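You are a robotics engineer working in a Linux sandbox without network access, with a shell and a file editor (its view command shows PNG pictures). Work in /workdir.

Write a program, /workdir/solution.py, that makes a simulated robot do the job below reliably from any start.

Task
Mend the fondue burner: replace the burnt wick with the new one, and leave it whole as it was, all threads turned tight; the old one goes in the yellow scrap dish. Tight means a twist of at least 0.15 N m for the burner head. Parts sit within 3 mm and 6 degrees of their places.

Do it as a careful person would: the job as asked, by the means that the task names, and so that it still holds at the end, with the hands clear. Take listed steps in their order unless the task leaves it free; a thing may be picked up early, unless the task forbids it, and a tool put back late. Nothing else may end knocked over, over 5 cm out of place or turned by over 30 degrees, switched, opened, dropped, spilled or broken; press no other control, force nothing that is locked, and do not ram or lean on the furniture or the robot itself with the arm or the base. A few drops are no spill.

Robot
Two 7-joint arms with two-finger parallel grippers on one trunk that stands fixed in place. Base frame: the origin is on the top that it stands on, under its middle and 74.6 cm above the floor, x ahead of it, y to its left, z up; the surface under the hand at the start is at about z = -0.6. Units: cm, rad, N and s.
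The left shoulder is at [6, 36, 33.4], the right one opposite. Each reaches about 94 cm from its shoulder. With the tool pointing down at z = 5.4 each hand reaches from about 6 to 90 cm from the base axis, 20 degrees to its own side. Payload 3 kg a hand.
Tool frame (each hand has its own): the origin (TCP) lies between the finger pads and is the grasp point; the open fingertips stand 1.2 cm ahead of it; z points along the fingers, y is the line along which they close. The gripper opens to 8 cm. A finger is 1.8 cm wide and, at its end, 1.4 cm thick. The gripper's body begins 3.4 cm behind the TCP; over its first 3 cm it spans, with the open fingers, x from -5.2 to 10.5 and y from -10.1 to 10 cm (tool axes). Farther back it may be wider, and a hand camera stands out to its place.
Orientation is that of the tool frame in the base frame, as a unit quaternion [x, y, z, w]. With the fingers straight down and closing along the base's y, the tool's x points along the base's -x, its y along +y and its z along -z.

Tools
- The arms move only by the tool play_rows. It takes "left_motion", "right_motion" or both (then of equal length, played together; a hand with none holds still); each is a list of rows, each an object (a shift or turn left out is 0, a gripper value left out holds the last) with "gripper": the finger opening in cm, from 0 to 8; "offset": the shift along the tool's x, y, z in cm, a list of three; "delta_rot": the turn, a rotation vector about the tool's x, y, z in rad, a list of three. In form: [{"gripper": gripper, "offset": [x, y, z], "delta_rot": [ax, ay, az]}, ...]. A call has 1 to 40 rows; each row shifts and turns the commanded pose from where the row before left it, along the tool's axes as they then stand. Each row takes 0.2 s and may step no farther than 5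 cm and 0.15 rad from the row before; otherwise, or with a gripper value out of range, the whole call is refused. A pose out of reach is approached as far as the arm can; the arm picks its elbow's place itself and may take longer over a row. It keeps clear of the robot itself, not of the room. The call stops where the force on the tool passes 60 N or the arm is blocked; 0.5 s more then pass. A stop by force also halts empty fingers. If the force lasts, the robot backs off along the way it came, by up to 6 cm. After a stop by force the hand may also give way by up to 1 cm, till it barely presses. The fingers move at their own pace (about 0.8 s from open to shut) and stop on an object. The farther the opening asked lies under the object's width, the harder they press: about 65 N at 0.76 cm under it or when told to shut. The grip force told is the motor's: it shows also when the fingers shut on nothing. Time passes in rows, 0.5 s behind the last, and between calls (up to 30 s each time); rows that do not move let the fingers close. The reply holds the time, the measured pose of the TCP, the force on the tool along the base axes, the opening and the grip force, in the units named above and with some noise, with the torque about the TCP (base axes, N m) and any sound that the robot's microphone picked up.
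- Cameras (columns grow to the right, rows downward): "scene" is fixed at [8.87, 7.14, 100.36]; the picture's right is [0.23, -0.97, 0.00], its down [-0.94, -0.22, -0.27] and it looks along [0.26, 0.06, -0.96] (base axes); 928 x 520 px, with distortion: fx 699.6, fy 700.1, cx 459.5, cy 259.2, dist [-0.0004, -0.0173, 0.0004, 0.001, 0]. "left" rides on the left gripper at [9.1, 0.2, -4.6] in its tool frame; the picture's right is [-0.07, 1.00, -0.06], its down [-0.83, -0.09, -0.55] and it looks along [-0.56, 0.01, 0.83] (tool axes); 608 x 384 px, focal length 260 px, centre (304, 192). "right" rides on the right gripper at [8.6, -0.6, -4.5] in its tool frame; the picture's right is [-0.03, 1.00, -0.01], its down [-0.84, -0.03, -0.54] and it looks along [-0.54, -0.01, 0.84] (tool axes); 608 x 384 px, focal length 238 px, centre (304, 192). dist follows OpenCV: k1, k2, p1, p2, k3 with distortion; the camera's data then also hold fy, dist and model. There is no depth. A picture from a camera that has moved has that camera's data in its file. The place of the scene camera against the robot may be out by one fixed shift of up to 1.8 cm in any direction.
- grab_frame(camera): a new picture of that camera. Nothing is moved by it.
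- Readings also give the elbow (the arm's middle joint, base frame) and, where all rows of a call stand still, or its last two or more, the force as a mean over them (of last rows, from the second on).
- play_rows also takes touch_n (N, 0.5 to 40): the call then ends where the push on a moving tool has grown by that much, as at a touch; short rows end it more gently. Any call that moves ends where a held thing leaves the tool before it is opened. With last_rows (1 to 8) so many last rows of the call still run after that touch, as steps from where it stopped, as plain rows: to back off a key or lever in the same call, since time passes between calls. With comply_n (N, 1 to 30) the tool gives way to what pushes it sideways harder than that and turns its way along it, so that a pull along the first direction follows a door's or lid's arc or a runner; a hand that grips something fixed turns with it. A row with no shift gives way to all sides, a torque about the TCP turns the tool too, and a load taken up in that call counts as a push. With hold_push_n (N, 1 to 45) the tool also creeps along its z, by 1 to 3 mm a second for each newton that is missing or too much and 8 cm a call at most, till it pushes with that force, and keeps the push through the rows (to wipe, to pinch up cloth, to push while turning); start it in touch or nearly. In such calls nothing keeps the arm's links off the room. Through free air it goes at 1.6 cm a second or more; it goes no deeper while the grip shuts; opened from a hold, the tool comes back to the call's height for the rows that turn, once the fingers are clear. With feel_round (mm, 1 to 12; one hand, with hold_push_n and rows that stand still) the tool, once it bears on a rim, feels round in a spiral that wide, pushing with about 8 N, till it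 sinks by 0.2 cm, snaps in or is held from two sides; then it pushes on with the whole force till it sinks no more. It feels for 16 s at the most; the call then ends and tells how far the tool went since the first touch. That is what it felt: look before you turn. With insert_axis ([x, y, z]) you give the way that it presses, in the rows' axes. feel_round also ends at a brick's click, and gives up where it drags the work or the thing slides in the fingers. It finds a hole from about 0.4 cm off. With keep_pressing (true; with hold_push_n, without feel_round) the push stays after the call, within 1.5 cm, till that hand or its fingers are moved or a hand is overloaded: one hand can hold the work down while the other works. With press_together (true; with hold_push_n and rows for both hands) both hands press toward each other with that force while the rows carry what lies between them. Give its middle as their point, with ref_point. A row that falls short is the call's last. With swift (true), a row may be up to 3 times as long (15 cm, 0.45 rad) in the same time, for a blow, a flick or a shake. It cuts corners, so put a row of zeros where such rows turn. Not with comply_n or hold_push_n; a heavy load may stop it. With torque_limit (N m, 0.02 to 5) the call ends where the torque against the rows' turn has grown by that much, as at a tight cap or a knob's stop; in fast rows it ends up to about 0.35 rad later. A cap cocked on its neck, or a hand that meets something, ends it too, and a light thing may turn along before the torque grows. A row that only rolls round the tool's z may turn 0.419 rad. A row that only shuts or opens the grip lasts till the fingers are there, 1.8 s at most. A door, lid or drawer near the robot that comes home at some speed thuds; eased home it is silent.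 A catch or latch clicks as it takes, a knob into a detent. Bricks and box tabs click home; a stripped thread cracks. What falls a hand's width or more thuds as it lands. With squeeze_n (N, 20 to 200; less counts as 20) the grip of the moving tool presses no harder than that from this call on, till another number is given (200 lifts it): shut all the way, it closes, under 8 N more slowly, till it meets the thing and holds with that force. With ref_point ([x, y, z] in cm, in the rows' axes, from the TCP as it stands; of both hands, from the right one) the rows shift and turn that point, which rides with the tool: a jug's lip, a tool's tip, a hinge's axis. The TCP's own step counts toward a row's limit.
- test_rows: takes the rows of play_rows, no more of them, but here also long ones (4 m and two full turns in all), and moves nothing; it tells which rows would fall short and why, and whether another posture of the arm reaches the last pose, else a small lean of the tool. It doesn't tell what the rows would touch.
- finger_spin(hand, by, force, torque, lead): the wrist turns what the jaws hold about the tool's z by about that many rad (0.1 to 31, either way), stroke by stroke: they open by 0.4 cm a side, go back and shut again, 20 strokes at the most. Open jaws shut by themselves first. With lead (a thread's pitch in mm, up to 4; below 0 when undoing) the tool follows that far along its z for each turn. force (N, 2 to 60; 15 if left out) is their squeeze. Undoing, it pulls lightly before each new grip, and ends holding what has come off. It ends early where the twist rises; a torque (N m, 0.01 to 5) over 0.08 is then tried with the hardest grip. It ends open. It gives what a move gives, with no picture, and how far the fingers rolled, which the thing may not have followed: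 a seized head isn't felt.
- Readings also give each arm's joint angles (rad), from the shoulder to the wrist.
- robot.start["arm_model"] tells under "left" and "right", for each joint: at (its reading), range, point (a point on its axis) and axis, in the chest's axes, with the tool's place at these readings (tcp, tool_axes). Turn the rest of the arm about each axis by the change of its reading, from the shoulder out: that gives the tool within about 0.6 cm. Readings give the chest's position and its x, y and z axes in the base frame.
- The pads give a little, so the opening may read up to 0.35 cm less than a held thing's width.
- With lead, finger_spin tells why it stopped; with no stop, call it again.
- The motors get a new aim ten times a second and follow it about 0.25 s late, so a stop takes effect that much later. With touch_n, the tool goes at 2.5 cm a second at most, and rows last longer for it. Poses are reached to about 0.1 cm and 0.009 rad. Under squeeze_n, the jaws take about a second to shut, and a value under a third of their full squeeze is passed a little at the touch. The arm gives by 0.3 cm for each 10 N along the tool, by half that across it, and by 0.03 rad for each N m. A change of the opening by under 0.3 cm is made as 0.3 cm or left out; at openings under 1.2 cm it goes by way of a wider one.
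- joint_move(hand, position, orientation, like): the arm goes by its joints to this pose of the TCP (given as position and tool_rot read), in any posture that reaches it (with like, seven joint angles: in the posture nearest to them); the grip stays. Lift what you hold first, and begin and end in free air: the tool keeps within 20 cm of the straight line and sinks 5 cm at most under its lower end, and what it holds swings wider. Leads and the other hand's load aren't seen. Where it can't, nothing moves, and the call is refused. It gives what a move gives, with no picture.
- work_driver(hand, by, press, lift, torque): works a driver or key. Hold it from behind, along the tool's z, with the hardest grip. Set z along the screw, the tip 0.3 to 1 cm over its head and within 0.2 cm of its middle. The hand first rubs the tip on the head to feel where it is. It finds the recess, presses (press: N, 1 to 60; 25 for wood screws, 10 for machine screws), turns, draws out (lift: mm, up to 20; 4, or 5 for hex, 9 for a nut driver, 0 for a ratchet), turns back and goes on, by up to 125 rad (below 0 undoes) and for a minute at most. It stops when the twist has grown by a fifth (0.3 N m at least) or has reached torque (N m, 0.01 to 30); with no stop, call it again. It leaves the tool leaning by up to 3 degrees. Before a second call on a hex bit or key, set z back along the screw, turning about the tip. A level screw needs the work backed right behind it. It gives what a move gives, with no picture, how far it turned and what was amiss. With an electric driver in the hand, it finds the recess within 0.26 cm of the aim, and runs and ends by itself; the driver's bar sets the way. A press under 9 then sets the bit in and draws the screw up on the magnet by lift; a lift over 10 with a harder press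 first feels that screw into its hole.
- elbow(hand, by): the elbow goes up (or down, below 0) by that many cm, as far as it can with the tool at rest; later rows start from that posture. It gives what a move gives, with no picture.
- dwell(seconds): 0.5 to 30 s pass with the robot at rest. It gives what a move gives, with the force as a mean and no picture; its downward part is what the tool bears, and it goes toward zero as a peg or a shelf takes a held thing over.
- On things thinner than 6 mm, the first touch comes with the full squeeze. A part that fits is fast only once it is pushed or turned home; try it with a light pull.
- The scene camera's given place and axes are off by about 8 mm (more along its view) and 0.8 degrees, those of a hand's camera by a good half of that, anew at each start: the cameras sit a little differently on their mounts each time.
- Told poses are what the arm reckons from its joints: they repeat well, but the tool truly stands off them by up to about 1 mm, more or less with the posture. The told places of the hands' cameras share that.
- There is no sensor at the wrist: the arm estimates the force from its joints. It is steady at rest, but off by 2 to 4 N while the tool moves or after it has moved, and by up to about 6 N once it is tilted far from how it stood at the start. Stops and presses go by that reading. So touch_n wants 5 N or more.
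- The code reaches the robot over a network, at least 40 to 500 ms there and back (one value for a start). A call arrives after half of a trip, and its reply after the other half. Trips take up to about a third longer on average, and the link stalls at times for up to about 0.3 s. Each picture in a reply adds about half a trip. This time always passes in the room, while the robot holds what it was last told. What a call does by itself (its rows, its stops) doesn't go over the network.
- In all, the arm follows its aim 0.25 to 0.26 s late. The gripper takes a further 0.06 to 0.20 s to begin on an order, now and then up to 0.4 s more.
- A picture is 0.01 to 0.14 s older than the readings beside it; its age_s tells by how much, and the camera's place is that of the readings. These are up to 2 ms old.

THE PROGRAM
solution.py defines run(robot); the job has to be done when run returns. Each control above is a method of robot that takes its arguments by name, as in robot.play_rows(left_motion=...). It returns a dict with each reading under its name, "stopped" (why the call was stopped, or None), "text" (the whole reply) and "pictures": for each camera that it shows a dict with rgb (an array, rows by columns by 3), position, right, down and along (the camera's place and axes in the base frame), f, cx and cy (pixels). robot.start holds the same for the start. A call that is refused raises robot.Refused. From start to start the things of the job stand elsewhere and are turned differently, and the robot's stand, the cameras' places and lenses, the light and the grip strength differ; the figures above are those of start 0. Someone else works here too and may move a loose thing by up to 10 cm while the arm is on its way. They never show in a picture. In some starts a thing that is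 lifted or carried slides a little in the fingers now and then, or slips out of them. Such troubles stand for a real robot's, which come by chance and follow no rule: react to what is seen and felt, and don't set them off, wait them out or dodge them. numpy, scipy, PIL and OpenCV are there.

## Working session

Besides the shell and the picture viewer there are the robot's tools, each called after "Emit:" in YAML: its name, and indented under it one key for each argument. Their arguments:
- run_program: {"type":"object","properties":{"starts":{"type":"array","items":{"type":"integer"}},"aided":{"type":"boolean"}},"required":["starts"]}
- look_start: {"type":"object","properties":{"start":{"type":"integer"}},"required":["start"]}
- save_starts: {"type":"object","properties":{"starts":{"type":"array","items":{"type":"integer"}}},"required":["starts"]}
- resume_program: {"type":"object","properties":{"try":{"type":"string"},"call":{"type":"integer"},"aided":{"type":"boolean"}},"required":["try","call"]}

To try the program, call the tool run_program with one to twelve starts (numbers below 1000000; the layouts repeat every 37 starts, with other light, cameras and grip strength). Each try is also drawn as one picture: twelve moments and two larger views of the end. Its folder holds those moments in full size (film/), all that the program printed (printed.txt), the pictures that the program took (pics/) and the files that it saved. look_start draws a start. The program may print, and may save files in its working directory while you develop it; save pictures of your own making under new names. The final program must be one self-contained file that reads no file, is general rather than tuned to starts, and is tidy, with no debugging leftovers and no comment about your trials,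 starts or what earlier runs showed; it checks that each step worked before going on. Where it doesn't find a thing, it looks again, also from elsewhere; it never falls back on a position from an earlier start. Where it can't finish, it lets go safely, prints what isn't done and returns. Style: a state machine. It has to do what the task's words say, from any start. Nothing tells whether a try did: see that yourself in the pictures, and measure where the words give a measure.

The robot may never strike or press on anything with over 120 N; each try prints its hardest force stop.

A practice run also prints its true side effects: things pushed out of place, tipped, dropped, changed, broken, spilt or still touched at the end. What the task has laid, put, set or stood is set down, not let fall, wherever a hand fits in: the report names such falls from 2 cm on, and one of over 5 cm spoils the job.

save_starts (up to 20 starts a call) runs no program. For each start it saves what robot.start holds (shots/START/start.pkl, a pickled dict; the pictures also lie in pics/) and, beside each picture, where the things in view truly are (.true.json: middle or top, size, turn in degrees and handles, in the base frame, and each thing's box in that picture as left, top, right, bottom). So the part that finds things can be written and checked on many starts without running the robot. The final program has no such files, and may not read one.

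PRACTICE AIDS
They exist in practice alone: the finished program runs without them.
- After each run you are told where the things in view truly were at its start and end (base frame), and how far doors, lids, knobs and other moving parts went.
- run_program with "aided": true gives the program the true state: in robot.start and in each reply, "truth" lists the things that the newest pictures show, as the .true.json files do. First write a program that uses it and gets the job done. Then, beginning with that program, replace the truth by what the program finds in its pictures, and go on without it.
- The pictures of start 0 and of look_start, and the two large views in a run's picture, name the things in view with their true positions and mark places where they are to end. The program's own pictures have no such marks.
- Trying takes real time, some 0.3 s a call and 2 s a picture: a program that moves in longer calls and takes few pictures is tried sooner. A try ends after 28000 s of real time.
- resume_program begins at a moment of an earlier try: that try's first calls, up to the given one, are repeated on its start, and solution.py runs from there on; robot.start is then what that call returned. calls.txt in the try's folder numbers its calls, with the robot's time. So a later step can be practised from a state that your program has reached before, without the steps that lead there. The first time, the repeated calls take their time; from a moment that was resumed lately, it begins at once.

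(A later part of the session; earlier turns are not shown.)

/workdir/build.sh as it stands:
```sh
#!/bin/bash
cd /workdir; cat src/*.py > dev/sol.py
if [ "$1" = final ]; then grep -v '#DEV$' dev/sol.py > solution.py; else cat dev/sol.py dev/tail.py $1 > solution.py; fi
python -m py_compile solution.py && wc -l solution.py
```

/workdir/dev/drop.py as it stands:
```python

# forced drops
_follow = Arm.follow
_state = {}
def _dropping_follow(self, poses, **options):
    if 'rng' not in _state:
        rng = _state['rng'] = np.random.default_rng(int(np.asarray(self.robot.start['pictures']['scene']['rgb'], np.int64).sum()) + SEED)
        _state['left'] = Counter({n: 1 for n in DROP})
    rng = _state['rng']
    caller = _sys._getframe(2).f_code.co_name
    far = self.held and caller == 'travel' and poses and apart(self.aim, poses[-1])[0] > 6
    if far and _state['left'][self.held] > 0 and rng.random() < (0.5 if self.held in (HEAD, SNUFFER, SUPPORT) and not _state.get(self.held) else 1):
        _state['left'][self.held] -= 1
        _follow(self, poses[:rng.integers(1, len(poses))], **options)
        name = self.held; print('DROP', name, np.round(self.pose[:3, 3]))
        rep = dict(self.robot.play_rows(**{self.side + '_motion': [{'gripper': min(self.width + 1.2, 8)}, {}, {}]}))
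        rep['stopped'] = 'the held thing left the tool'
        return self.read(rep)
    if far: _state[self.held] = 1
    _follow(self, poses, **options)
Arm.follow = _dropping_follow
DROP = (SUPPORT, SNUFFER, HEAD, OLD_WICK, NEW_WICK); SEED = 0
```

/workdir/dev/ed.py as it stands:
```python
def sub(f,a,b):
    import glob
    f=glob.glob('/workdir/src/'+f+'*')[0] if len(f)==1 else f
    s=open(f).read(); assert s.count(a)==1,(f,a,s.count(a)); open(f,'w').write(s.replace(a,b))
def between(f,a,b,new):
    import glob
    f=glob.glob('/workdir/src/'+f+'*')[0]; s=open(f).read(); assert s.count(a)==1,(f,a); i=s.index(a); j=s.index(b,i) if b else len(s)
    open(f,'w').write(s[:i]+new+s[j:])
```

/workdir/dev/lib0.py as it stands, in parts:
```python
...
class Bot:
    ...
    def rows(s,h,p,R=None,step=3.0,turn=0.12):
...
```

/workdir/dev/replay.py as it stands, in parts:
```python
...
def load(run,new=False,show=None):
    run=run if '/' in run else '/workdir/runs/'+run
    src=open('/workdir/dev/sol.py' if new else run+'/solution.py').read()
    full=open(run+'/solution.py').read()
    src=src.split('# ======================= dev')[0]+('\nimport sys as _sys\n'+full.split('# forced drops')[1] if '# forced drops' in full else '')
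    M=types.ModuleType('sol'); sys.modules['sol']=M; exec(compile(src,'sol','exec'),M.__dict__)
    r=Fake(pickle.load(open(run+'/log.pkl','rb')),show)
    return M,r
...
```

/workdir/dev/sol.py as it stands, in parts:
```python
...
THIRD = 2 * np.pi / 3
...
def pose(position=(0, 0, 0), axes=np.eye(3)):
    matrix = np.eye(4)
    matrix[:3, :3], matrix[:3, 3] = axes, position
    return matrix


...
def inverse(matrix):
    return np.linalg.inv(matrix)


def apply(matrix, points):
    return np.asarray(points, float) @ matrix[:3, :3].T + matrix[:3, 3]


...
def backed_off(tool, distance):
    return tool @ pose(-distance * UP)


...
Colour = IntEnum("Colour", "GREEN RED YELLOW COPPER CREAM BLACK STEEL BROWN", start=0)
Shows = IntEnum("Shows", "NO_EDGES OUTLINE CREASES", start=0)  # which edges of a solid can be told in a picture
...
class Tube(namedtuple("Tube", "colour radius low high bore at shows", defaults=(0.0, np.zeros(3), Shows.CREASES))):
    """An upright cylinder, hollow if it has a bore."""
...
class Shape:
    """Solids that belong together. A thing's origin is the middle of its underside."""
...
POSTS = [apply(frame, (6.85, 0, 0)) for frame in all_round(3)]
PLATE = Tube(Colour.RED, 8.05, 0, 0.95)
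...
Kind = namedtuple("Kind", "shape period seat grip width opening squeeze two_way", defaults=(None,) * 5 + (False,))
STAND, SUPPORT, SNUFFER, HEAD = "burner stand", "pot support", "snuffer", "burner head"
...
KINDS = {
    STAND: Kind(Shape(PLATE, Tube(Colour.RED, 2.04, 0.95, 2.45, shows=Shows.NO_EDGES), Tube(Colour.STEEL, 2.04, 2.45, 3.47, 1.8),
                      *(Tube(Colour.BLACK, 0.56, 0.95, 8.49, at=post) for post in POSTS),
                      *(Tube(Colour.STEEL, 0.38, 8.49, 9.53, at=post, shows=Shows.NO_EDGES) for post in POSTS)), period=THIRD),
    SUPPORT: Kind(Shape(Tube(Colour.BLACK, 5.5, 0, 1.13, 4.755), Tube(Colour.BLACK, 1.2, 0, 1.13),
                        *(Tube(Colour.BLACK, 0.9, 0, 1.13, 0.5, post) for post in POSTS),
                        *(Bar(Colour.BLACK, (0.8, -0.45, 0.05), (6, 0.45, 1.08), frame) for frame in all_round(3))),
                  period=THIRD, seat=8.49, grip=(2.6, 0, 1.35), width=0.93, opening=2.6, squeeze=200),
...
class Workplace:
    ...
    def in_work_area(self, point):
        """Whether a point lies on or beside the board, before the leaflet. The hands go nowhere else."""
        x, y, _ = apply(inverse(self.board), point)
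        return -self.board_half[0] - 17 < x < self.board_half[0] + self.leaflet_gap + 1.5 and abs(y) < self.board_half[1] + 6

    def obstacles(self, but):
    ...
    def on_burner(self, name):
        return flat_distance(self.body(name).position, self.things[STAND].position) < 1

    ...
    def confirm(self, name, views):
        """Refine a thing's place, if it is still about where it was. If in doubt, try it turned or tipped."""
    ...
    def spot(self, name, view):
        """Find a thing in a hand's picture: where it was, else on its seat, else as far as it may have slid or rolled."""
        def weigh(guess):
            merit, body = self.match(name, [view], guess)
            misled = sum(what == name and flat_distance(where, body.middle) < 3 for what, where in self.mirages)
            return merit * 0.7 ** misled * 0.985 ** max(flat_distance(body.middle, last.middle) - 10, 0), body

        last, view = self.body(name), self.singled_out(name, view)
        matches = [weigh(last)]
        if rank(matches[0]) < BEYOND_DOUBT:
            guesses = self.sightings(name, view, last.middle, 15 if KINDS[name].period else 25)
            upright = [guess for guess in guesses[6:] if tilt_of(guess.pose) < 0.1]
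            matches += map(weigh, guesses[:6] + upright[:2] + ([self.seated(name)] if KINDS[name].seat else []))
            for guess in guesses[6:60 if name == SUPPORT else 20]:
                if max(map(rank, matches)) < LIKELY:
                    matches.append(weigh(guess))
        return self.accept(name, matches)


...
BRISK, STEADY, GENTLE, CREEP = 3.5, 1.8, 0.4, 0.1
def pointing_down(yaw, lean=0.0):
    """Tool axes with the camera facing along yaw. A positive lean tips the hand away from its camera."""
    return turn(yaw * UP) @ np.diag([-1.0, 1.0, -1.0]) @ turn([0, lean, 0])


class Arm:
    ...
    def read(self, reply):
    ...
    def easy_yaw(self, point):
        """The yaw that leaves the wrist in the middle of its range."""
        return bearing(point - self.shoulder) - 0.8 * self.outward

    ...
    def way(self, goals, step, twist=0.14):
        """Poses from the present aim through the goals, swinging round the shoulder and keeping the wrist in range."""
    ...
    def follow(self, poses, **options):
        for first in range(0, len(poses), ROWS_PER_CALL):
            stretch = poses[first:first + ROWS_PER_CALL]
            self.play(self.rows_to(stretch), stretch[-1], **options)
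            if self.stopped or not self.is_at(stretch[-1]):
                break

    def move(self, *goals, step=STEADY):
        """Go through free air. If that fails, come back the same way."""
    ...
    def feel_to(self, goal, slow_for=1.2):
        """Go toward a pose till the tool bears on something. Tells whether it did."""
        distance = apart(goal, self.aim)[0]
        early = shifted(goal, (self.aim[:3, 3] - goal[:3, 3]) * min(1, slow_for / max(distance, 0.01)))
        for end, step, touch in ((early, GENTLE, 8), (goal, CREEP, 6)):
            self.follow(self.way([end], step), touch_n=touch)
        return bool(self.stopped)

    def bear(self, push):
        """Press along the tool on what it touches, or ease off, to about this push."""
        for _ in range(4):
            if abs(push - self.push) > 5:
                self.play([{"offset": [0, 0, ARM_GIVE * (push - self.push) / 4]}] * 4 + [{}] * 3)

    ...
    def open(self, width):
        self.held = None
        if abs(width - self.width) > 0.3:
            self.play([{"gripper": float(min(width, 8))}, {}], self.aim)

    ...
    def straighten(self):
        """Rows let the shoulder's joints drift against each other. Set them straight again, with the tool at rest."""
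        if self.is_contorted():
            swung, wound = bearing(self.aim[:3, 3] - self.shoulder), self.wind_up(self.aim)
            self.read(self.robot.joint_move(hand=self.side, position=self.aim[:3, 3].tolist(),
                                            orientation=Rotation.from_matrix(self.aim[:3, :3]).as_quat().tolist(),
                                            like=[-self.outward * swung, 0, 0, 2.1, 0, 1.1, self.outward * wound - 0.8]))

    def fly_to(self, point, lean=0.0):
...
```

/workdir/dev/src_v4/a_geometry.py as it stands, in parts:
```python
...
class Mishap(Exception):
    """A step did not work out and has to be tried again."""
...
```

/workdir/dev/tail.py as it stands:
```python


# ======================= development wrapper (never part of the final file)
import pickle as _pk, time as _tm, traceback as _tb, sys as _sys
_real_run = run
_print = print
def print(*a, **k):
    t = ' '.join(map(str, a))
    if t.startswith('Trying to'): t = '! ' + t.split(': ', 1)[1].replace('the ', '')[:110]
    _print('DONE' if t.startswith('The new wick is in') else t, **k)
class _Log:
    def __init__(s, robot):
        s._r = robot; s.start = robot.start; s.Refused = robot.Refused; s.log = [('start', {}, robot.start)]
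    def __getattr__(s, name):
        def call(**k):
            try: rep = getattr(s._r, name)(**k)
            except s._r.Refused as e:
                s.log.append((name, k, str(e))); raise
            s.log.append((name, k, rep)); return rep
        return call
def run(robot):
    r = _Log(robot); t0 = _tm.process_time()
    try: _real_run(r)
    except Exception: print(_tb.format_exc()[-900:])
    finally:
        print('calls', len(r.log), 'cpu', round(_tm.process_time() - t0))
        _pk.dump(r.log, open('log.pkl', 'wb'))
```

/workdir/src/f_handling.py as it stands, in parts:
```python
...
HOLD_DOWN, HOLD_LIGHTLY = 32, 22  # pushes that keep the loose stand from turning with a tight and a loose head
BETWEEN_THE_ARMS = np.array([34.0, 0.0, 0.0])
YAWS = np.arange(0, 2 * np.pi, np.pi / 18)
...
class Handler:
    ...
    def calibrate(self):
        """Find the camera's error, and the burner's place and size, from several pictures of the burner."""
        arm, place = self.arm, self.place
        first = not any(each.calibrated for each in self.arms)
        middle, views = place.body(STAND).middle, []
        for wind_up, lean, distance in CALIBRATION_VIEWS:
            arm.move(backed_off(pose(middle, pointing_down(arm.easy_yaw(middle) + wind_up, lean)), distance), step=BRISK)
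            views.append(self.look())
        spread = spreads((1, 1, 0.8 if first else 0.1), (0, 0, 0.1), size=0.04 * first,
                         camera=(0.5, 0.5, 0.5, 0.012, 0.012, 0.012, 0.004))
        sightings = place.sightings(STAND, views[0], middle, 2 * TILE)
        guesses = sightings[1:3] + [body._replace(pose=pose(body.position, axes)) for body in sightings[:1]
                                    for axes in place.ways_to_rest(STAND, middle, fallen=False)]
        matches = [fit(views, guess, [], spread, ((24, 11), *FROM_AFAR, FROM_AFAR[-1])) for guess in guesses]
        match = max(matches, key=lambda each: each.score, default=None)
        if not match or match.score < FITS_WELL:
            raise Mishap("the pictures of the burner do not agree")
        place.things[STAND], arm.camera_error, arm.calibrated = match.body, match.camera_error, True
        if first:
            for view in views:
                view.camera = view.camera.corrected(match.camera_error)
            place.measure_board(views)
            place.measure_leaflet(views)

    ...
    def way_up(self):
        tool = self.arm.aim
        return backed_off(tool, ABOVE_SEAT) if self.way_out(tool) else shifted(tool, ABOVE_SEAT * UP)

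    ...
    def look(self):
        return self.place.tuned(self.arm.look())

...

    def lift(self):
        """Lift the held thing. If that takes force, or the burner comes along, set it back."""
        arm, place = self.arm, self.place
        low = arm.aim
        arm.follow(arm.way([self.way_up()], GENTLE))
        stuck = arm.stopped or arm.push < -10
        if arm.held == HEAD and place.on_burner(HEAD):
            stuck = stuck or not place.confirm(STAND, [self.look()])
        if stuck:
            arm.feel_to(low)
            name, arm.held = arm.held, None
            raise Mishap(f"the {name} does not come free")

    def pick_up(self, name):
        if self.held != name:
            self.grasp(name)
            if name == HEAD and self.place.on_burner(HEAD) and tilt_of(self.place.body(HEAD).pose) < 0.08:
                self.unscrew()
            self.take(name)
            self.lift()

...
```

```bash
cd /workdir && cat runs/040_start116/printed.txt; python dev/replay.py 040_start116 -c 60,125 2>&1 | cut -c1-220 | grep -v grab | tail -48; cat runs/041_start116/solution.py | head -40; cat runs/041_start116/printed.txt
```

```text
! snuffer does not come free.
tight 51 -0.14 35 45 49 47 62 75
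DONE
calls 487 cpu 69
63 t114 l move<travel<set_down<put_aside [30.7, -27.47, 5.07] F [-0.2, -0.1, -3.0] Tz 0.05 w 0.9 j3,7 0.356 -0.621  
64 t116 l feel_to<set_down<put_aside<remove_supp [30.59, -27.46, 2.66] F [0.1, 0.5, -1.5] Tz 0.02 w 0.9 j3,7 0.34 -0.613  
65 t119 l feel_to<set_down<put_aside<remove_supp [30.64, -27.52, 1.97] F [0.5, -0.4, -1.1] Tz 0.02 w 0.9 j3,7 0.335 -0.609 row 12 (left hand): TOUCH 
66 t120 l open<let_go<set_down<put_aside<remove_ [30.63, -27.52, 1.97] F [0.4, -0.2, -1.3] Tz 0.04 w 1.9 j3,7 0.335 -0.609  
67 t122 l move<let_go<set_down<put_aside [30.48, -27.7, 5.98] F [0.4, 1.4, -1.1] Tz -0.16 w 1.9 j3,7 0.36 -0.618  
70 t127 l move<travel<look_at<look_for [33.62, -1.79, 20.04] F [1.3, -0.9, -0.2] Tz -0.03 w 1.9 j3,7 0.513 -1.169  
73 t130 l open<hover_over<grasp<pick_up<remove_s [33.62, -1.8, 20.03] F [1.1, -1.0, -0.2] Tz -0.03 w 3.2 j3,7 0.513 -1.169  
74 t132 l move<travel<hover_over<grasp [33.5, -1.77, 12.76] F [1.4, 0.7, -0.4] Tz 0.03 w 3.2 j3,7 0.483 -1.243  
77 t135 l move<travel<hover_over<grasp [33.61, -1.75, 12.78] F [1.3, 0.9, -0.9] Tz -0.02 w 3.2 j3,7 0.482 -1.244  
78 t137 l feel_to<close_on<grasp<pick_up [33.63, -1.77, 9.99] F [0.1, 0.1, 0.0] Tz 0.16 w 3.2 j3,7 0.44 -1.18  
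79 t140 l feel_to<close_on<grasp<pick_up [33.64, -1.79, 8.81] F [0.1, 0.4, 0.0] Tz 0.13 w 3.2 j3,7 0.417 -1.154  
80 t142 l shut<close_on<grasp<pick_up<remove_snu [33.63, -1.79, 8.82] F [0.2, 0.4, 0.1] Tz 0.16 w 1.35 j3,7 0.417 -1.154  
81 t145 l lift<pick_up<remove_snuffer [33.57, -1.73, 11.95] F [0.8, -0.1, -13.3] Tz -0.25 w 1.35 j3,7 0.476 -1.222  
82 t146 l feel_to<lift<pick_up<remove_snuffer [33.59, -1.75, 10.54] F [1.1, 0.0, -0.8] Tz -0.04 w 1.35 j3,7 0.456 -1.19 row 5 (left hand): TOUCH 
83 t150 l feel_to<lift<pick_up<remove_snuffer [33.63, -1.77, 10.0] F [0.7, 0.0, -0.9] Tz -0.05 w 1.35 j3,7 0.445 -1.178 row 12 (left hand): TOUCH 
   >>> 83 Trying to lift off the snuffer: the snuffer does not come free.
84 t151 l open<back_away<safely [33.64, -1.77, 9.97] F [0.7, 0.3, -0.6] Tz 0.07 w 2.35 j3,7 0.445 -1.176  
85 t153 l move<back_away<safely [33.59, -1.73, 12.82] F [1.3, 0.8, -1.4] Tz -0.27 w 2.35 j3,7 0.487 -1.229  
86 t154 l move<back_away<safely [33.58, -1.82, 13.22] F [1.1, 0.7, -1.7] Tz -0.13 w 2.35 j3,7 0.497 -1.25  
88 t156 l move<travel<look_at<look_for [33.63, -1.75, 18.04] F [1.5, 0.7, -0.2] Tz -0.14 w 2.35 j3,7 0.525 -1.154  
91 t159 l open<hover_over<grasp<pick_up<remove_s [33.63, -1.75, 18.03] F [1.4, 0.7, -0.2] Tz -0.14 w 3.25 j3,7 0.525 -1.155  
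92 t161 l move<travel<hover_over<grasp [33.17, -1.4, 12.89] F [1.2, -0.5, 0.9] Tz 0.17 w 3.25 j3,7 0.483 -0.552  
95 t164 l move<travel<hover_over<grasp [33.19, -1.5, 12.72] F [1.3, -0.1, 0.9] Tz 0.18 w 3.25 j3,7 0.48 -0.545  
96 t166 l feel_to<close_on<grasp<pick_up [33.15, -1.48, 9.95] F [0.1, -0.8, 0.0] Tz 0.18 w 3.25 j3,7 0.436 -0.471  
97 t169 l feel_to<close_on<grasp<pick_up [33.17, -1.47, 8.75] F [0.3, -1.1, -0.5] Tz 0.13 w 3.25 j3,7 0.412 -0.443  
98 t171 l shut<close_on<grasp<pick_up<remove_snu [33.17, -1.46, 8.74] F [0.1, -1.3, -0.3] Tz 0.06 w 1.35 j3,7 0.414 -0.447  
99 t173 l lift<pick_up<remove_snuffer [33.15, -1.48, 11.96] F [-0.4, -0.1, -2.2] Tz -0.29 w 1.35 j3,7 0.475 -0.522  
101 t177 l move<travel<set_down<put_aside [26.09, -13.74, 6.54] F [-0.4, 0.6, -0.7] Tz 0.07 w 1.35 j3,7 0.36 0.407  
104 t179 l move<travel<set_down<put_aside [26.08, -13.73, 6.71] F [0.2, 0.5, -0.3] Tz -0.01 w 1.35 j3,7 0.363 0.405  
105 t181 l feel_to<set_down<put_aside<remove_snuf [26.13, -13.75, 4.3] F [0.1, 0.6, 0.2] Tz 0.09 w 1.35 j3,7 0.326 0.431  
106 t184 l feel_to<set_down<put_aside<remove_snuf [26.1, -13.78, 3.5] F [-0.6, 0.3, 0.6] Tz 0.01 w 1.32 j3,7 0.314 0.442 row 13 (left hand): TOUCH 
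107 t185 l open<let_go<set_down<put_aside<remove_ [26.09, -13.78, 3.49] F [-0.6, 0.3, 0.2] Tz 0.01 w 2.33 j3,7 0.314 0.442  
108 t188 l move<let_go<set_down<put_aside [26.09, -13.69, 7.46] F [1.1, 0.7, -0.3] Tz -0.15 w 2.33 j3,7 0.374 0.394  
110 t191 l move<travel<look_at<look_for [33.3, -1.41, 20.01] F [0.0, -0.4, -0.4] Tz -0.1 w 2.33 j3,7 0.483 -0.485  
113 t194 l open<hover_over<grasp<loosen_head [33.29, -1.42, 20.0] F [0.1, -0.6, -0.4] Tz -0.09 w 3.83 j3,7 0.483 -0.485  
114 t196 l move<travel<hover_over<grasp [33.32, -1.44, 11.27] F [0.2, 0.3, -0.2] Tz -0.01 w 3.83 j3,7 0.459 -1.227  
117 t199 l move<travel<hover_over<grasp [33.22, -1.5, 11.28] F [1.6, -0.1, 0.1] Tz 0.17 w 3.83 j3,7 0.463 -1.225  
118 t202 l feel_to<close_on<grasp<loosen_head [33.25, -1.46, 8.03] F [0.8, -0.8, 0.5] Tz 0.06 w 3.83 j3,7 0.4 -1.147  
119 t205 l feel_to<close_on<grasp<loosen_head [33.25, -1.45, 7.19] F [0.5, -0.1, 1.0] Tz 0.15 w 3.83 j3,7 0.38 -1.127 row 11 (left hand): TOUCH 
120 t206 l move<close_on<grasp<loosen_head [33.24, -1.45, 7.28] F [0.7, 0.0, 0.3] Tz 0.05 w 3.83 j3,7 0.384 -1.129  
121 t207 l shut<close_on<grasp<loosen_head [33.24, -1.46, 7.28] F [1.0, -0.7, 0.2] Tz 0.11 w 2.55 j3,7 0.382 -1.121  
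122 t209 l bear<loosen_head [33.24, -1.47, 7.28] F [-3.2, 4.8, 17.1] Tz 0.11 w 2.55 j3,7 0.382 -1.121  
123 t211 l bear<loosen_head [33.25, -1.47, 7.28] F [-4.9, 7.2, 25.7] Tz 0.12 w 2.55 j3,7 0.382 -1.121  
124 t213 l bear<loosen_head [33.25, -1.47, 7.27] F [-4.2, 7.3, 26.7] Tz 0.08 w 2.55 j3,7 0.38 -1.119  
125 t215 l bear<loosen_head [33.25, -1.48, 7.27] F [-6.7, 9.8, 34.1] Tz 0.12 w 2.55 j3,7 0.38 -1.117  
log ends
import cv2, numpy as np
def run(robot):
    r = robot.grab_frame(camera="left")
    cv2.imwrite('look.png', np.asarray(r['pictures']['left']['rgb'])[..., ::-1])
    print([(t['name'], t.get('tilt'), t.get('centre')) for t in r['truth'] if t['name'] in ('burner head', 'burner stand', 'snuffer')])
    for _ in range(4): print(robot.dwell(seconds=0.5)['left_ft_force'])
[('snuffer', 3, [33.6, -1.8, 10.4]), ('burner head', 15, [33.1, -1.4, 6.9]), ('burner stand', 15, [33.2, -1.5, 7.3])]
[1.4, -0.3, -0.8]
[1.4, -0.3, -0.8]
[1.4, -0.3, -0.7]
[1.4, -0.3, -0.8]
```

```bash
cd /workdir && sed -n 78,84p runs/040_start116/calls.txt | cut -c1-200; python - <<'E'
import pickle
L=pickle.load(open('runs/040_start116/log.pkl','rb'))
print(L[81][1]); print(L[81][2]['text'][:900]); print(L[80][2]['text'][:500])
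E
cat > solution.py <<'E'
import cv2, numpy as np
def run(robot):
    def show(r): print(r['left_position'], r['left_ft_force'], r['left_wrist_torque'], r['stopped'])
    def truth():
        r = robot.grab_frame(camera="left")
        print('   ', [(t['name'][-5:], t.get('tilt'), t.get('centre')) for t in r['truth'] if t['name'] in ('burner head', 'burner stand', 'snuffer')])
    for n in (2, 2, 2, 3):
        show(robot.play_rows(left_motion=[{'offset': [0, 0, -0.356]}] * n)); truth()
E
```

```text
78 136.9 s play_rows
79 140.1 s play_rows
80 142.3 s play_rows
81 144.6 s play_rows
82 146.5 s play_rows
83 149.6 s play_rows
84 151.3 s play_rows
{'left_motion': [{'offset': [-0.00040566232146588277, -0.0005001433843681014, -0.3999994816180088], 'delta_rot': [2.1791404778833907e-20, 4.3785284811896965e-20, -8.56700342400545e-18]}, {'offset': [-0.00040566232146588277, -0.0005001433843681014, -0.39999948161801235], 'delta_rot': [2.1791404778833907e-20, 4.3785284811896965e-20, -8.56700342400545e-18]}, {'offset': [-0.0004056623214694355, -0.0005001433843716541, -0.3999994816180088], 'delta_rot': [2.1791404778833907e-20, 4.3785284811896965e-20, -8.56700342400545e-18]}, {'offset': [-0.00040566232146588277, -0.0005001433843681014, -0.399999481618007], 'delta_rot': [2.1791404778833907e-20, 4.3785284811896965e-20, -8.56700342400545e-18]}, {'offset': [-0.00040566232146233006, -0.0005001433843681014, -0.39999948161801235], 'delta_rot': [2.1791404778833907e-20, 4.3785284811896965e-20, -8.56700342400545e-18]}, {'offset': [-0.0004056623214694355, -0.0005001433843752068, -0.399999481618007], 'delta_rot': [2.1791404778833907e-20, 4.3785284811896965e-20, -8.56700342400545e-18]}, {'offset': [-0.00040566232146588277, -0.0005001433843716541, -0.39999948161801235], 'delta_rot': [2.1791404778833907e-20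, 4.3785284811896965e-20, -8.56700342400545e-18]}, {'offset': [-0.00040566232146588277, -0.0005001433843716541, -0.3999994816180088], 'delta_rot': [2.1791404778833907e-20, 4.3785284811896965e-20, -8.56700342400545e-18]}]}
t: 144.6
left_position: [33.57, -1.73, 11.95]
left_tool_rot: [0.911, 0.413, -0.001, 0.001]
left_ft_force: [0.8, -0.1, -13.3]
left_wrist_torque: [-0.07, 0.06, -0.25]
left_width: 1.35
left_grip_force: 26.6
left_joint angles: [0.438, 0.185, 0.476, 2.51, -0.18, 0.473, -1.222]
left_elbow: [16.21, 27.12, 63.09]
right_position: [38.41, -55.81, 43.96]
right_tool_rot: [-0.124, 0.992, 0.001, 0.001]
right_ft_force: [2.9, 0.7, -1.2]
right_wrist_torque: [-0.05, 0.29, -0.02]
right_width: 8.0
right_grip_force: 0.0
right_joint angles: [0.007, -0.641, -0.431, 2.339, -0.253, 1.401, -0.552]
right_elbow: [-6.82, -39.5, 63.22]
left joints allow a turn about the tool's z of: [2.967, -3.491]
chest position: [-0.01, -0.01, 33.41]
chest axes: [[1.0, 0.0, -0.0001], [0.0, 1.0, 0.0], [0.0001, 0.0, 1.0]]
t: 142.3
left_position: [33.63, -1.79, 8.82]
left_tool_rot: [0.911, 0.412, -0.002, -0.001]
left_ft_force: [0.2, 0.4, 0.1]
left_mean force: [0.16, 0.55, 0.15]
left_wrist_torque: [0.06, 0.07, 0.16]
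left_width: 1.35
left_grip_force: 26.2
left_joint angles: [0.478, 0.279, 0.417, 2.494, -0.278, 0.407, -1.154]
left_elbow: [18.62, 25.68, 61.69]
right_position: [38.41, -55.81, 43.97]
right_tool_rot: [-0.124, 0.992, 0.001, 0.001]
right_ft_force: [3.0, 0.6, -1.3]
right_mean force: [2.96, 0.61, -1.34]
righ
```

Emit:
resume_program:
  try: "040_start116"
  call: 80
  aided: true

```text
start 116: the program ran to its end; ended at 147 s after 8 calls; force stops 0; side effects: fb snuffer is still touched; picture: runs/042_start116/film.png
truly, at the start (base frame, cm): new wick middle [27.8, 16.7, 1.9], turned 157.0 degrees; snuffer middle [33.6, -1.8, 7.3], turned -101.0 degrees; pot support middle [34.7, -2.0, 9.6], turned -101.0 degrees; burner head middle [33.6, -1.8, 4.8], turned -101.0 degrees; yellow scrap dish top [41.2, 20.1, 0.8], turned -119.0 degrees; fondue burner leaflet middle [63.6, 9.6, 12.6], turned -107.0 degrees; scrap dish middle [41.2, 20.1, 1.5], turned 61.0 degrees; burner stand middle [33.6, -1.8, 5.3], turned -101.0 degrees
truly, at the end (base frame, cm): new wick middle [27.8, 16.7, 1.9], turned 157.0 degrees; snuffer middle [33.6, -1.8, 10.5], turned -101.0 degrees; pot support middle [33.1, -25.2, 1.0], turned -90.0 degrees; burner head middle [32.4, -0.8, 4.8], turned -100.0 degrees; burnt wick middle [32.4, -0.8, 3.8], turned -100.0 degrees; burner stand middle [32.4, -0.8, 5.3], turned -100.0 degrees; green work board middle [33.6, -1.8, -0.1], turned -101.0 degrees; fondue burner leaflet middle [63.6, 9.6, 12.6], turned -107.0 degrees
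[33.59, -1.71, 9.4] [0.5, -0.1, -5.4] [-0.13, -0.03, -0.09] None
    [('uffer', 1, [33.6, -1.7, 7.8]), (' head', 0, [33.5, -1.6, 4.8]), ('stand', 0, [33.5, -1.6, 5.3])]
[33.55, -1.75, 10.26] [-0.1, 0.6, -10.4] [-0.09, -0.09, -0.32] None
    [('uffer', 3, [33.5, -1.8, 8.8]), (' head', 7, [33.3, -1.6, 5.5]), ('stand', 7, [33.4, -1.7, 6.0])]
[33.57, -1.7, 10.94] [0.9, -0.2, -12.2] [-0.09, 0.0, -0.2] None
    [('uffer', 3, [33.6, -1.7, 9.4]), (' head', 11, [33.3, -1.5, 6.0]), ('stand', 11, [33.3, -1.5, 6.5])]
[33.63, -1.79, 12.02] [1.2, 0.8, -2.5] [-0.03, 0.11, -0.02] None
    [('uffer', 2, [33.6, -1.8, 10.5]), (' head', 0, [32.4, -0.8, 4.8]), ('stand', 0, [32.4, -0.8, 5.3])]
```

```bash
cd /workdir && cat > solution.py <<'E'
import cv2, numpy as np
def run(robot):
    def show(r): print(r['left_position'], r['left_ft_force'], r['left_wrist_torque'], r['stopped'])
    def truth():
        r = robot.grab_frame(camera="left")
        print('   ', [(t['name'][-5:], t.get('tilt'), t.get('yaw'), t.get('centre')) for t in r['truth'] if t['name'] in ('burner head', 'snuffer')])
    truth()
    for n in (4, 4):
        show(robot.play_rows(left_motion=[{'offset': [0, 0, -0.15], 'delta_rot': [0, 0, -0.08]}] * n)); truth()
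    show(robot.play_rows(left_motion=[{'offset': [0, 0, -0.4]}] * 5)); truth()
E
```

```text
(no output)
```

Emit:
resume_program:
  try: "040_start116"
  call: 80
  aided: true

```text
start 116: the program ran to its end; ended at 148 s after 7 calls; force stops 0; side effects: fb snuffer is still touched; picture: runs/043_start116/film.png
truly, at the start (base frame, cm): new wick middle [27.8, 16.7, 1.9], turned 157.0 degrees; snuffer middle [33.6, -1.8, 7.3], turned -101.0 degrees; pot support middle [34.7, -2.0, 9.6], turned -101.0 degrees; burner head middle [33.6, -1.8, 4.8], turned -101.0 degrees; yellow scrap dish top [41.2, 20.1, 0.8], turned -119.0 degrees; fondue burner leaflet middle [63.6, 9.6, 12.6], turned -107.0 degrees; scrap dish middle [41.2, 20.1, 1.5], turned 61.0 degrees; burner stand middle [33.6, -1.8, 5.3], turned -101.0 degrees
truly, at the end (base frame, cm): snuffer middle [33.6, -1.7, 10.4], turned -74.0 degrees; pot support middle [33.1, -25.2, 1.0], turned -90.0 degrees; burner head middle [33.5, -1.6, 4.8], turned -96.0 degrees; burnt wick middle [33.5, -1.6, 3.8], turned -96.0 degrees; burner stand middle [33.5, -1.6, 5.3], turned -96.0 degrees; green work board middle [33.6, -1.8, -0.1], turned -101.0 degrees; fondue burner leaflet middle [63.6, 9.6, 12.6], turned -107.0 degrees
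    [('uffer', 1, -101.0, [33.6, -1.8, 7.3]), (' head', 0, -101.0, [33.6, -1.8, 4.8])]
[33.62, -1.73, 9.39] [-0.7, 2.5, -2.9] [0.21, 0.03, -0.18] None
    [('uffer', 1, -93.0, [33.6, -1.7, 7.8]), (' head', 0, -96.0, [33.5, -1.6, 4.8])]
[33.62, -1.75, 9.99] [0.3, -0.2, -0.9] [-0.02, 0.04, -0.21] None
    [('uffer', 1, -74.0, [33.6, -1.8, 8.4]), (' head', 0, -96.0, [33.5, -1.6, 4.8])]
[33.62, -1.74, 12.0] [0.5, 0.5, -2.4] [-0.04, 0.06, -0.18] None
    [('uffer', 1, -74.0, [33.6, -1.7, 10.4]), (' head', 0, -96.0, [33.5, -1.6, 4.8])]
```

```bash
cd /workdir && cat > solution.py <<'E'
import cv2, numpy as np
def run(robot):
    def show(r): print(r['left_position'], r['left_ft_force'], r['left_wrist_torque'], r['stopped'])
    def truth():
        r = robot.grab_frame(camera="left")
        print('   ', [(t['name'][-5:], t.get('tilt'), t.get('yaw'), t.get('centre')) for t in r['truth'] if t['name'] in ('burner head', 'snuffer')])
    for n in (3, 3, 3):
        show(robot.play_rows(left_motion=[{'offset': [0, 0, -0.15]}] * n + [{}])); truth()
    for a in (0.1, -0.1):
        show(robot.play_rows(left_motion=[{'delta_rot': [0, 0, a]}] * 3)); truth()
    show(robot.play_rows(left_motion=[{'offset': [0, 0, -0.4]}] * 5)); truth()
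E
```

```text
(no output)
```

Emit:
resume_program:
  try: "040_start116"
  call: 80
  aided: true

```text
start 116: the program ran to its end; ended at 153 s after 12 calls; force stops 0; side effects: fb snuffer is still touched; picture: runs/044_start116/film.png
truly, at the start (base frame, cm): new wick middle [27.8, 16.7, 1.9], turned 157.0 degrees; snuffer middle [33.6, -1.8, 7.3], turned -101.0 degrees; pot support middle [34.7, -2.0, 9.6], turned -101.0 degrees; burner head middle [33.6, -1.8, 4.8], turned -101.0 degrees; yellow scrap dish top [41.2, 20.1, 0.8], turned -119.0 degrees; fondue burner leaflet middle [63.6, 9.6, 12.6], turned -107.0 degrees; scrap dish middle [41.2, 20.1, 1.5], turned 61.0 degrees; burner stand middle [33.6, -1.8, 5.3], turned -101.0 degrees
truly, at the end (base frame, cm): new wick middle [27.8, 16.7, 1.9], turned 157.0 degrees; snuffer middle [33.5, -1.8, 10.7], turned -101.0 degrees; pot support middle [33.1, -25.2, 1.0], turned -90.0 degrees; burner head middle [33.5, -1.7, 4.8], turned -101.0 degrees; burnt wick middle [33.5, -1.7, 3.8], turned -101.0 degrees; burner stand middle [33.5, -1.7, 5.3], turned -101.0 degrees; green work board middle [33.6, -1.8, -0.1], turned -101.0 degrees; fondue burner leaflet middle [63.6, 9.6, 12.6], turned -107.0 degrees
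[33.54, -1.71, 9.14] [0.8, -0.3, -1.1] [0.11, 0.22, -0.09] None
    [('uffer', 1, -101.0, [33.5, -1.7, 7.6]), (' head', 0, -101.0, [33.5, -1.7, 4.8])]
[33.64, -1.78, 9.73] [0.6, -0.1, -1.2] [0.0, 0.04, -0.12] None
    [('uffer', 1, -101.0, [33.6, -1.8, 8.2]), (' head', 0, -101.0, [33.5, -1.7, 4.8])]
[33.63, -1.78, 10.14] [0.3, 0.0, -1.6] [-0.05, 0.05, -0.23] None
    [('uffer', 1, -101.0, [33.6, -1.8, 8.6]), (' head', 0, -101.0, [33.5, -1.7, 4.8])]
[33.61, -1.79, 10.19] [-0.4, -0.1, -2.2] [-0.08, 0.04, -0.1] None
    [('uffer', 1, -118.0, [33.6, -1.8, 8.7]), (' head', 0, -101.0, [33.5, -1.7, 4.8])]
[33.61, -1.79, 10.14] [0.4, -0.1, -1.4] [0.05, 0.07, -0.19] None
    [('uffer', 1, -101.0, [33.6, -1.8, 8.6]), (' head', 0, -101.0, [33.5, -1.7, 4.8])]
[33.58, -1.77, 12.19] [0.8, 0.2, -2.2] [-0.09, -0.02, -0.22] None
    [('uffer', 1, -101.0, [33.5, -1.8, 10.7]), (' head', 0, -101.0, [33.5, -1.7, 4.8])]
```

```bash
cd /workdir && cat > /tmp/t7.py <<'E'
import pickle,glob,numpy as np
from scipy.spatial.transform import Rotation as R
out=[]
for f in sorted(glob.glob('runs/03[4-7]_*/log.pkl')+glob.glob('runs/040_*/log.pkl')):
    L=pickle.load(open(f,'rb'))
    for i,(n,k,r) in enumerate(L):
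        if n!='play_rows' or isinstance(r,str): continue
        h='left' if 'left_motion' in k else 'right'; rows=k[h+'_motion']
        if len(rows) in(8,9) and 'touch_n' not in k and all('offset' in x for x in rows) and 3.15<sum(np.linalg.norm(x['offset']) for x in rows)<3.25 and np.linalg.norm(rows[-1]['offset'])>0.3 and r[h+'_grip_force']>10:
            z=R.from_quat(r[h+'_tool_rot']).as_matrix()[:,2]
            out.append((round(-np.dot(r[h+'_ft_force'],z),1),round(-z[2],2),r[h+'_width'],f[5:-8],i))
out.sort(); print(len(out)); [print(o) for o in out[:12]]
E
python /tmp/t7.py
```

```text
271
(np.float64(-22.9), np.float64(1.0), 2.55, '037_start102', 159)
(np.float64(-13.4), np.float64(1.0), 2.49, '037_start110', 194)
(np.float64(-13.3), np.float64(1.0), 1.35, '040_start116', 81)
(np.float64(-5.3), np.float64(1.0), 0.89, '040_start122', 59)
(np.float64(-5.1), np.float64(1.0), 0.89, '040_start122', 75)
(np.float64(-4.9), np.float64(1.0), 0.96, '040_start115', 66)
(np.float64(-4.2), np.float64(1.0), 0.92, '040_start119', 62)
(np.float64(-4.1), np.float64(1.0), 2.43, '037_start108', 300)
(np.float64(-4.1), np.float64(1.0), 3.35, '040_start116', 277)
(np.float64(-3.9), np.float64(1.0), 0.89, '037_start105', 498)
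(np.float64(-3.9), np.float64(1.0), 0.97, '037_start112', 661)
(np.float64(-3.8), np.float64(1.0), 0.88, '036_start57', 52)
```

```bash
cd /workdir && cat runs/037_start102/printed.txt runs/037_start110/printed.txt; (python dev/replay.py 037_start102 -c 150,166 2>&1 | cut -c1-170 | grep -v grab > /tmp/a.txt &  python dev/replay.py 037_start110 -c 186,200 2>&1 | cut -c1-170 | grep -v grab > /tmp/b.txt; wait); cat /tmp/a.txt /tmp/b.txt
```

```text
! right hand did not get to where it was sent: out of reach.
! burner head does not come free.
tight 27 0.01 40 52 45 62 57 63
DONE
calls 461 cpu 47
! burner head does not come free.
tight 50 -0.02 44 51 50 42 55 67
DONE
calls 510 cpu 55
   >>> 24 Trying to find the burner, the dish and the new wick: the right hand did not get to where it was sent: out of reach.
150 t262 r move<close_on<shift_grip<unscrew [34.89, 7.73, 7.66] F [-0.1, 0.6, 0.3] Tz 0.09 w 3.78 j3,7 0.305 0.592  
151 t263 r shut<close_on<shift_grip<unscrew<pick_ [34.92, 7.7, 7.66] F [0.7, -1.0, 1.2] Tz 0.0 w 2.56 j3,7 0.304 0.6  
152 t265 r bear<unscrew<pick_up<remove_head [34.92, 7.7, 7.65] F [-2.0, -4.0, 11.3] Tz 0.04 w 2.56 j3,7 0.304 0.599  
153 t267 r bear<unscrew<pick_up<remove_head [34.92, 7.71, 7.65] F [-3.2, -5.9, 16.3] Tz 0.08 w 2.56 j3,7 0.304 0.599  
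154 t269 r bear<unscrew<pick_up<remove_head [34.92, 7.72, 7.64] F [-4.0, -6.4, 18.5] Tz 0.08 w 2.55 j3,7 0.304 0.599  
155 t271 r roll<unscrew<pick_up<remove_head [34.88, 7.78, 7.66] F [-3.5, -5.1, 16.4] Tz 0.05 w 2.55 j3,7 0.452 -0.098  
156 t273 r bear<unscrew<pick_up<remove_head [34.88, 7.78, 7.66] F [-1.9, -2.6, 8.7] Tz 0.07 w 2.55 j3,7 0.452 -0.099  
157 t275 r bear<unscrew<pick_up<remove_head [34.88, 7.77, 7.66] F [-1.3, -1.7, 6.1] Tz 0.08 w 2.55 j3,7 0.454 -0.099  
158 t277 r bear<unscrew<pick_up<remove_head [34.88, 7.77, 7.66] F [-0.2, 0.0, 0.9] Tz 0.11 w 2.55 j3,7 0.454 -0.099  
159 t279 r lift<pick_up<remove_head [34.88, 7.67, 10.79] F [-0.9, 1.0, -22.9] Tz -0.01 w 2.55 j3,7 0.51 -0.152  
160 t281 r feel_to<lift<pick_up<remove_head [34.86, 7.71, 8.85] F [0.6, 0.1, -22.0] Tz 0.24 w 2.55 j3,7 0.475 -0.119  
161 t284 r feel_to<lift<pick_up<remove_head [34.9, 7.67, 7.66] F [0.9, -0.5, -19.7] Tz -0.01 w 2.55 j3,7 0.454 -0.101  
   >>> 161 Trying to unscrew the burner head: the burner head does not come free.
162 t285 r open<back_away<safely [34.88, 7.71, 7.64] F [1.0, 0.9, 1.1] Tz 0.04 w 3.53 j3,7 0.454 -0.108  
163 t287 r move<back_away<safely [34.82, 7.76, 10.78] F [-0.9, 0.6, 0.3] Tz -0.03 w 3.53 j3,7 0.511 -0.159  
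165 t290 r move<travel<look_at<look_for [34.88, 7.67, 19.13] F [-0.1, 0.3, 1.1] Tz 0.14 w 3.53 j3,7 0.618 -0.314  
log ends
186 t411 l feel_to<close_on<shift_grip<unscrew [34.28, 6.06, 7.35] F [1.8, 0.2, 1.6] Tz 0.01 w 3.84 j3,7 0.044 -1.97 row 5 (left hand): TOUCH 
187 t412 l move<close_on<shift_grip<unscrew [34.28, 6.07, 7.45] F [1.5, -0.5, 1.0] Tz 0.03 w 3.84 j3,7 0.044 -1.97  
188 t414 l shut<close_on<shift_grip<unscrew<pick_ [34.28, 6.09, 7.44] F [1.4, 0.2, 1.3] Tz 0.02 w 2.49 j3,7 0.044 -1.97  
189 t416 l bear<unscrew<pick_up<remove_head [34.28, 6.09, 7.44] F [-1.1, 2.7, 12.3] Tz 0.01 w 2.49 j3,7 0.045 -1.969  
190 t419 l bear<unscrew<pick_up<remove_head [34.29, 6.09, 7.43] F [-2.4, 4.3, 17.5] Tz 0.0 w 2.49 j3,7 0.045 -1.97  
191 t421 l roll<unscrew<pick_up<remove_head [34.32, 6.06, 7.47] F [-3.1, 3.7, 16.7] Tz 0.12 w 2.49 j3,7 -0.08 -1.229  
192 t423 l bear<unscrew<pick_up<remove_head [34.32, 6.05, 7.47] F [-1.0, 1.6, 8.2] Tz 0.11 w 2.49 j3,7 -0.082 -1.225  
193 t426 l bear<unscrew<pick_up<remove_head [34.32, 6.05, 7.47] F [0.2, 0.2, 3.0] Tz 0.12 w 2.49 j3,7 -0.08 -1.225  
194 t429 l lift<pick_up<remove_head [34.28, 6.14, 10.7] F [2.7, -1.5, -13.4] Tz -0.06 w 2.49 j3,7 -0.089 -1.204  
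195 t431 l feel_to<lift<pick_up<remove_head [34.28, 6.14, 8.66] F [1.3, -0.4, -7.3] Tz 0.2 w 2.49 j3,7 -0.079 -1.215  
196 t434 l feel_to<lift<pick_up<remove_head [34.29, 6.12, 7.5] F [1.6, 1.5, -8.9] Tz 0.14 w 2.49 j3,7 -0.072 -1.222  
   >>> 196 Trying to unscrew the burner head: the burner head does not come free.
197 t436 l open<back_away<safely [34.3, 6.11, 7.5] F [2.6, 1.7, 0.8] Tz 0.09 w 3.5 j3,7 -0.07 -1.222  
198 t438 l move<back_away<safely [34.27, 6.15, 10.62] F [0.9, -0.9, 0.6] Tz 0.12 w 3.5 j3,7 -0.077 -1.201  
200 t441 l move<travel<look_at<look_for [34.32, 6.13, 18.9] F [1.1, -0.9, -1.6] Tz 0.05 w 3.5 j3,7 -0.056 -0.929  
log ends
```

```bash
cd /workdir && python - <<'E'
import sys; sys.path.insert(0,'dev')
from ed import *
between('f','    def lift(self):','    def pick_up(self, name):',
'''    def lift(self):
        """Lift the held thing, off the burner bit by bit. If that takes force, or the burner comes too, set it back."""
        arm, place, name = self.arm, self.place, self.arm.held
        low, off_burner = arm.aim, place.on_burner(name)
        for stage in np.split(np.array(arm.way([self.way_up()], 1.5 * CREEP)), (3, 6, 9) * int(off_burner)):
            arm.follow([*stage, stage[-1]])
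            if arm.stopped or arm.push < -STUCK_FROM:
                break
        else:
            if name != HEAD or not off_burner or place.confirm(STAND, [self.look()]):
                return
        arm.feel_to(low)
        arm.bear(0)
        arm.held = None
        raise Mishap(f"the {name} does not come free")

''')
sub('f','BETWEEN_THE_ARMS = ','STUCK_FROM = 8  # a pull well over the weight of any one part\nBETWEEN_THE_ARMS = ')
E
./build.sh final; awk 'length>120{print FILENAME": "FNR": "length}' src/*.py; python -m pyflakes solution.py 2>&1 | head; sed -n 130,268p src/a_geometry.py
```

```text
1795 solution.py
src/b_things.py: 32: 129
src/b_things.py: 34: 127
src/d_workplace.py: 124: 125
src/d_workplace.py: 297: 122
src/e_arm.py: 171: 121
src/f_handling.py: 108: 121
src/g_machine.py: 165: 121
python3.13: No module named pyflakes

    def raised(self, by):
        return self._replace(low=self.low + by, high=self.high + by)

    def ring(self, radius, z):
        angles = np.linspace(0, 2 * np.pi, 16 if radius < 1 else 40 if radius < 3.5 else 90, endpoint=False)
        radial = np.stack([np.cos(angles), np.sin(angles), 0 * angles], 1)
        return self.at + radius * radial + z * UP, np.stack([-radial[:, 1], radial[:, 0], 0 * angles], 1)

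    def edges(self, eye):
        """Points and tangents of the rims and of the two flanks as seen from the eye."""
        pieces = [self.ring(r, z) for r in (self.radius, self.bore) if r for z in (self.low, self.high)]
        distance = flat_distance(eye, self.at)
        if distance > self.radius:
            count = 14 if self.high - self.low > 1.9 else 5
            heights = np.linspace(self.low, self.high, count + 2)[1:-1, None] * UP
            for side in (-1, 1):
                radial = heading(bearing(eye - self.at) + side * np.arccos(self.radius / distance))
                pieces.append((self.at + self.radius * radial + heights, np.tile(UP, (count, 1))))
        return pieces

    def surface(self):
        heights = np.linspace(self.low, self.high, int(self.high - self.low) + 2)
        radii = np.arange(self.radius, self.bore, -1.0)[1:]
        return np.vstack([self.ring(self.radius, z)[0][::2] for z in heights]
                         + [self.ring(r, self.high)[0][::3] for r in radii])

    def hit(self, origin, rays, shrink):
        """How far along each ray the tube begins; inf where it is missed."""
        offset = (origin - self.at)[:2]
        a = np.maximum(rays[:, 0] ** 2 + rays[:, 1] ** 2, 1e-12)
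        b = rays[:, :2] @ offset

        def within(radius):
            root = np.sqrt(np.maximum(b * b - a * (offset @ offset - radius ** 2), 0))
            return (-b - root) / a, (-b + root) / a

        near, far = slab(origin[2], rays[:, 2], self.low + shrink, self.high - shrink)
        wall_in, wall_out = within(self.radius - shrink)
        near, far = np.maximum(near, wall_in), np.minimum(far, wall_out)
        if self.bore:
            bore_in, bore_out = within(self.bore + shrink)
            near = np.where((bore_in <= near) & (near < bore_out), bore_out, near)
        return np.where((near < far) & (near > 0), near, np.inf)

    def distance(self, points):
        radial, z = flat_distance(points, self.at), points[:, 2]
        wall = np.maximum(radial - self.radius, self.bore - radial) if self.bore else radial - self.radius
        return outside_by(np.stack([wall, np.maximum(self.low - z, z - self.high)], 1))


class Bar(namedtuple("Bar", "colour low high frame shows", defaults=(np.eye(4), Shows.CREASES))):
    """A box between two corners, in a frame of its own."""

    def raised(self, by):
        return self._replace(frame=shifted(self.frame, by * UP))

    def at_shares(self, shares):
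        return apply(self.frame, self.low + shares * np.subtract(self.high, self.low))

    def edges(self, eye=None):
        pieces = []
        for axis in range(3):
            along = np.linspace(0.12, 0.88, 12 if self.high[axis] - self.low[axis] > 2.8 else 4)
            shares = np.roll(list(product(along, (0, 1), (0, 1))), axis, axis=1)
            pieces.append((self.at_shares(shares), np.tile(self.frame[:3, axis], (len(shares), 1))))
        return pieces

    def surface(self):
        counts = (np.subtract(self.high, self.low) / 1.2).astype(int) + 2
        return self.at_shares(np.array(list(product(*(np.linspace(0, 1, count) for count in counts)))))

    def hit(self, origin, rays, shrink):
        axes = self.frame[:3, :3]
        near, far = slab((origin - self.frame[:3, 3]) @ axes, rays @ axes,
                         np.add(self.low, shrink), np.subtract(self.high, shrink))
        near, far = near.max(1), far.min(1)
        return np.where((near < far) & (near > 0), near, np.inf)

    def distance(self, points):
        local = (points - self.frame[:3, 3]) @ self.frame[:3, :3]
        return outside_by(np.maximum(self.low - local, local - self.high))


class Shape:
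    """Solids that belong together. A thing's origin is the middle of its underside."""

    def __init__(self, *solids):
        self.solids = solids
        self.points = np.vstack([solid.surface() for solid in solids])
        self.height = self.points[:, 2].max()
        self.radius = np.linalg.norm(self.points[:, :2], axis=1).max()


class Body(namedtuple("Body", "shape pose scale", defaults=(1.0,))):
    """A shape at a place."""

    @property
    def matrix(self):
        return self.pose * [self.scale, self.scale, self.scale, 1]

    @property
    def position(self):
        return self.pose[:3, 3]

    @property
    def middle(self):
        return apply(self.matrix, self.shape.height / 2 * UP)

    @property
    def points(self):
        return apply(self.matrix, self.shape.points)

    def moved(self, motion):
        return self._replace(pose=motion @ self.pose)

    def resting_at(self, spot):
        """The same body with its middle over the spot and its lowest point level with it."""
        return self.moved(pose(spot - np.array([*self.middle[:2], self.points[:, 2].min()])))

    def gap_to(self, points):
        local = apply(inverse(self.matrix), points)
        return self.scale * min(solid.distance(local).min(initial=np.inf) for solid in self.shape.solids)


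def cast(bodies, origin, rays, shrink=0.0):
    """For each ray: how far along it the first body lies, that body's number and its colour there (or -1)."""
    depth = np.full(len(rays), np.inf)
    owner, colour = np.full(len(rays), -1), np.full(len(rays), -1)
    for number, body in enumerate(bodies):
        into = inverse(body.matrix)
        local_origin, local_rays = apply(into, origin), rays @ into[:3, :3].T
        for solid in body.shape.solids:
            reach = solid.hit(local_origin, local_rays, shrink)
            nearer = reach < depth
            depth[nearer], owner[nearer], colour[nearer] = reach[nearer], number, solid.colour
    return depth, owner, colour
```

```bash
cd /workdir && python - <<'E'
import sys; sys.path.insert(0,'dev')
from ed import *
between('f','    def lift(self):','    def pick_up(self, name):',
'''    def lift(self):
        """Lift the held thing, off the burner bit by bit. If that takes force or the burner comes too, set it back."""
        arm, place, name = self.arm, self.place, self.arm.held
        low, from_burner = arm.aim, place.on_burner(name)
        poses = np.array(arm.way([self.way_up()], 1.5 * CREEP))
        for stage in np.split(poses, (3, 6, 9)) if from_burner else [poses]:
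            arm.follow([*stage, stage[-1]])
            stuck = arm.stopped or arm.push < -STUCK_FROM
            if stuck:
                break
        if stuck or (name == HEAD and from_burner and not place.confirm(STAND, [self.look()])):
            arm.feel_to(low)
            arm.bear(0)
            arm.held = None
            raise Mishap(f"the {name} does not come free")

''')
between('b','    STAND: Kind(Shape(PLATE,','    SUPPORT: Kind(',
'''    STAND: Kind(Shape(PLATE, Tube(Colour.RED, 2.04, 0.95, 2.45, shows=Shows.NO_EDGES),
                      Tube(Colour.STEEL, 2.04, 2.45, 3.47, 1.8),
                      *(Tube(Colour.BLACK, 0.56, 0.95, 8.49, at=post) for post in POSTS),
                      *(Tube(Colour.STEEL, 0.38, 8.49, 9.53, at=post, shows=Shows.NO_EDGES) for post in POSTS)),
                period=THIRD),
''')
sub('d','''        x, y, _ = apply(inverse(self.board), point)
        return -self.board_half[0] - 17 < x < self.board_half[0] + self.leaflet_gap + 1.5 and abs(y) < self.board_half[1] + 6
''','''        (x, y, _), (half_x, half_y) = apply(inverse(self.board), point), self.board_half
        return -half_x - 17 < x < half_x + self.leaflet_gap + 1.5 and abs(y) < half_y + 6
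''')
sub('d','''"""Find a thing in a hand's picture: where it was, else on its seat, else as far as it may have slid or rolled."""''',
 '''"""Find a thing in a hand's picture: where it was, on its seat, or as far as it may have slid or rolled."""''')
sub('e','''            self.read(self.robot.joint_move(hand=self.side, position=self.aim[:3, 3].tolist(),
                                            orientation=Rotation.from_matrix(self.aim[:3, :3]).as_quat().tolist(),
                                            like=[-self.outward * swung, 0, 0, 2.1, 0, 1.1, self.outward * wound - 0.8]))
''','''            straight = [-self.outward * swung, 0, 0, 2.1, 0, 1.1, self.outward * wound - 0.8]
            self.read(self.robot.joint_move(hand=self.side, position=self.aim[:3, 3].tolist(), like=straight,
                                            orientation=Rotation.from_matrix(self.aim[:3, :3]).as_quat().tolist()))
''')
sub('f','''            arm.move(backed_off(pose(middle, pointing_down(arm.easy_yaw(middle) + wind_up, lean)), distance), step=BRISK)
''','''            axes = pointing_down(arm.easy_yaw(middle) + wind_up, lean)
            arm.move(backed_off(pose(middle, axes), distance), step=BRISK)
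''')
E
./build.sh dev/drop.py; sed -i 's/SEED = 0/SEED = 3/' solution.py
```

```text
1849 solution.py
```

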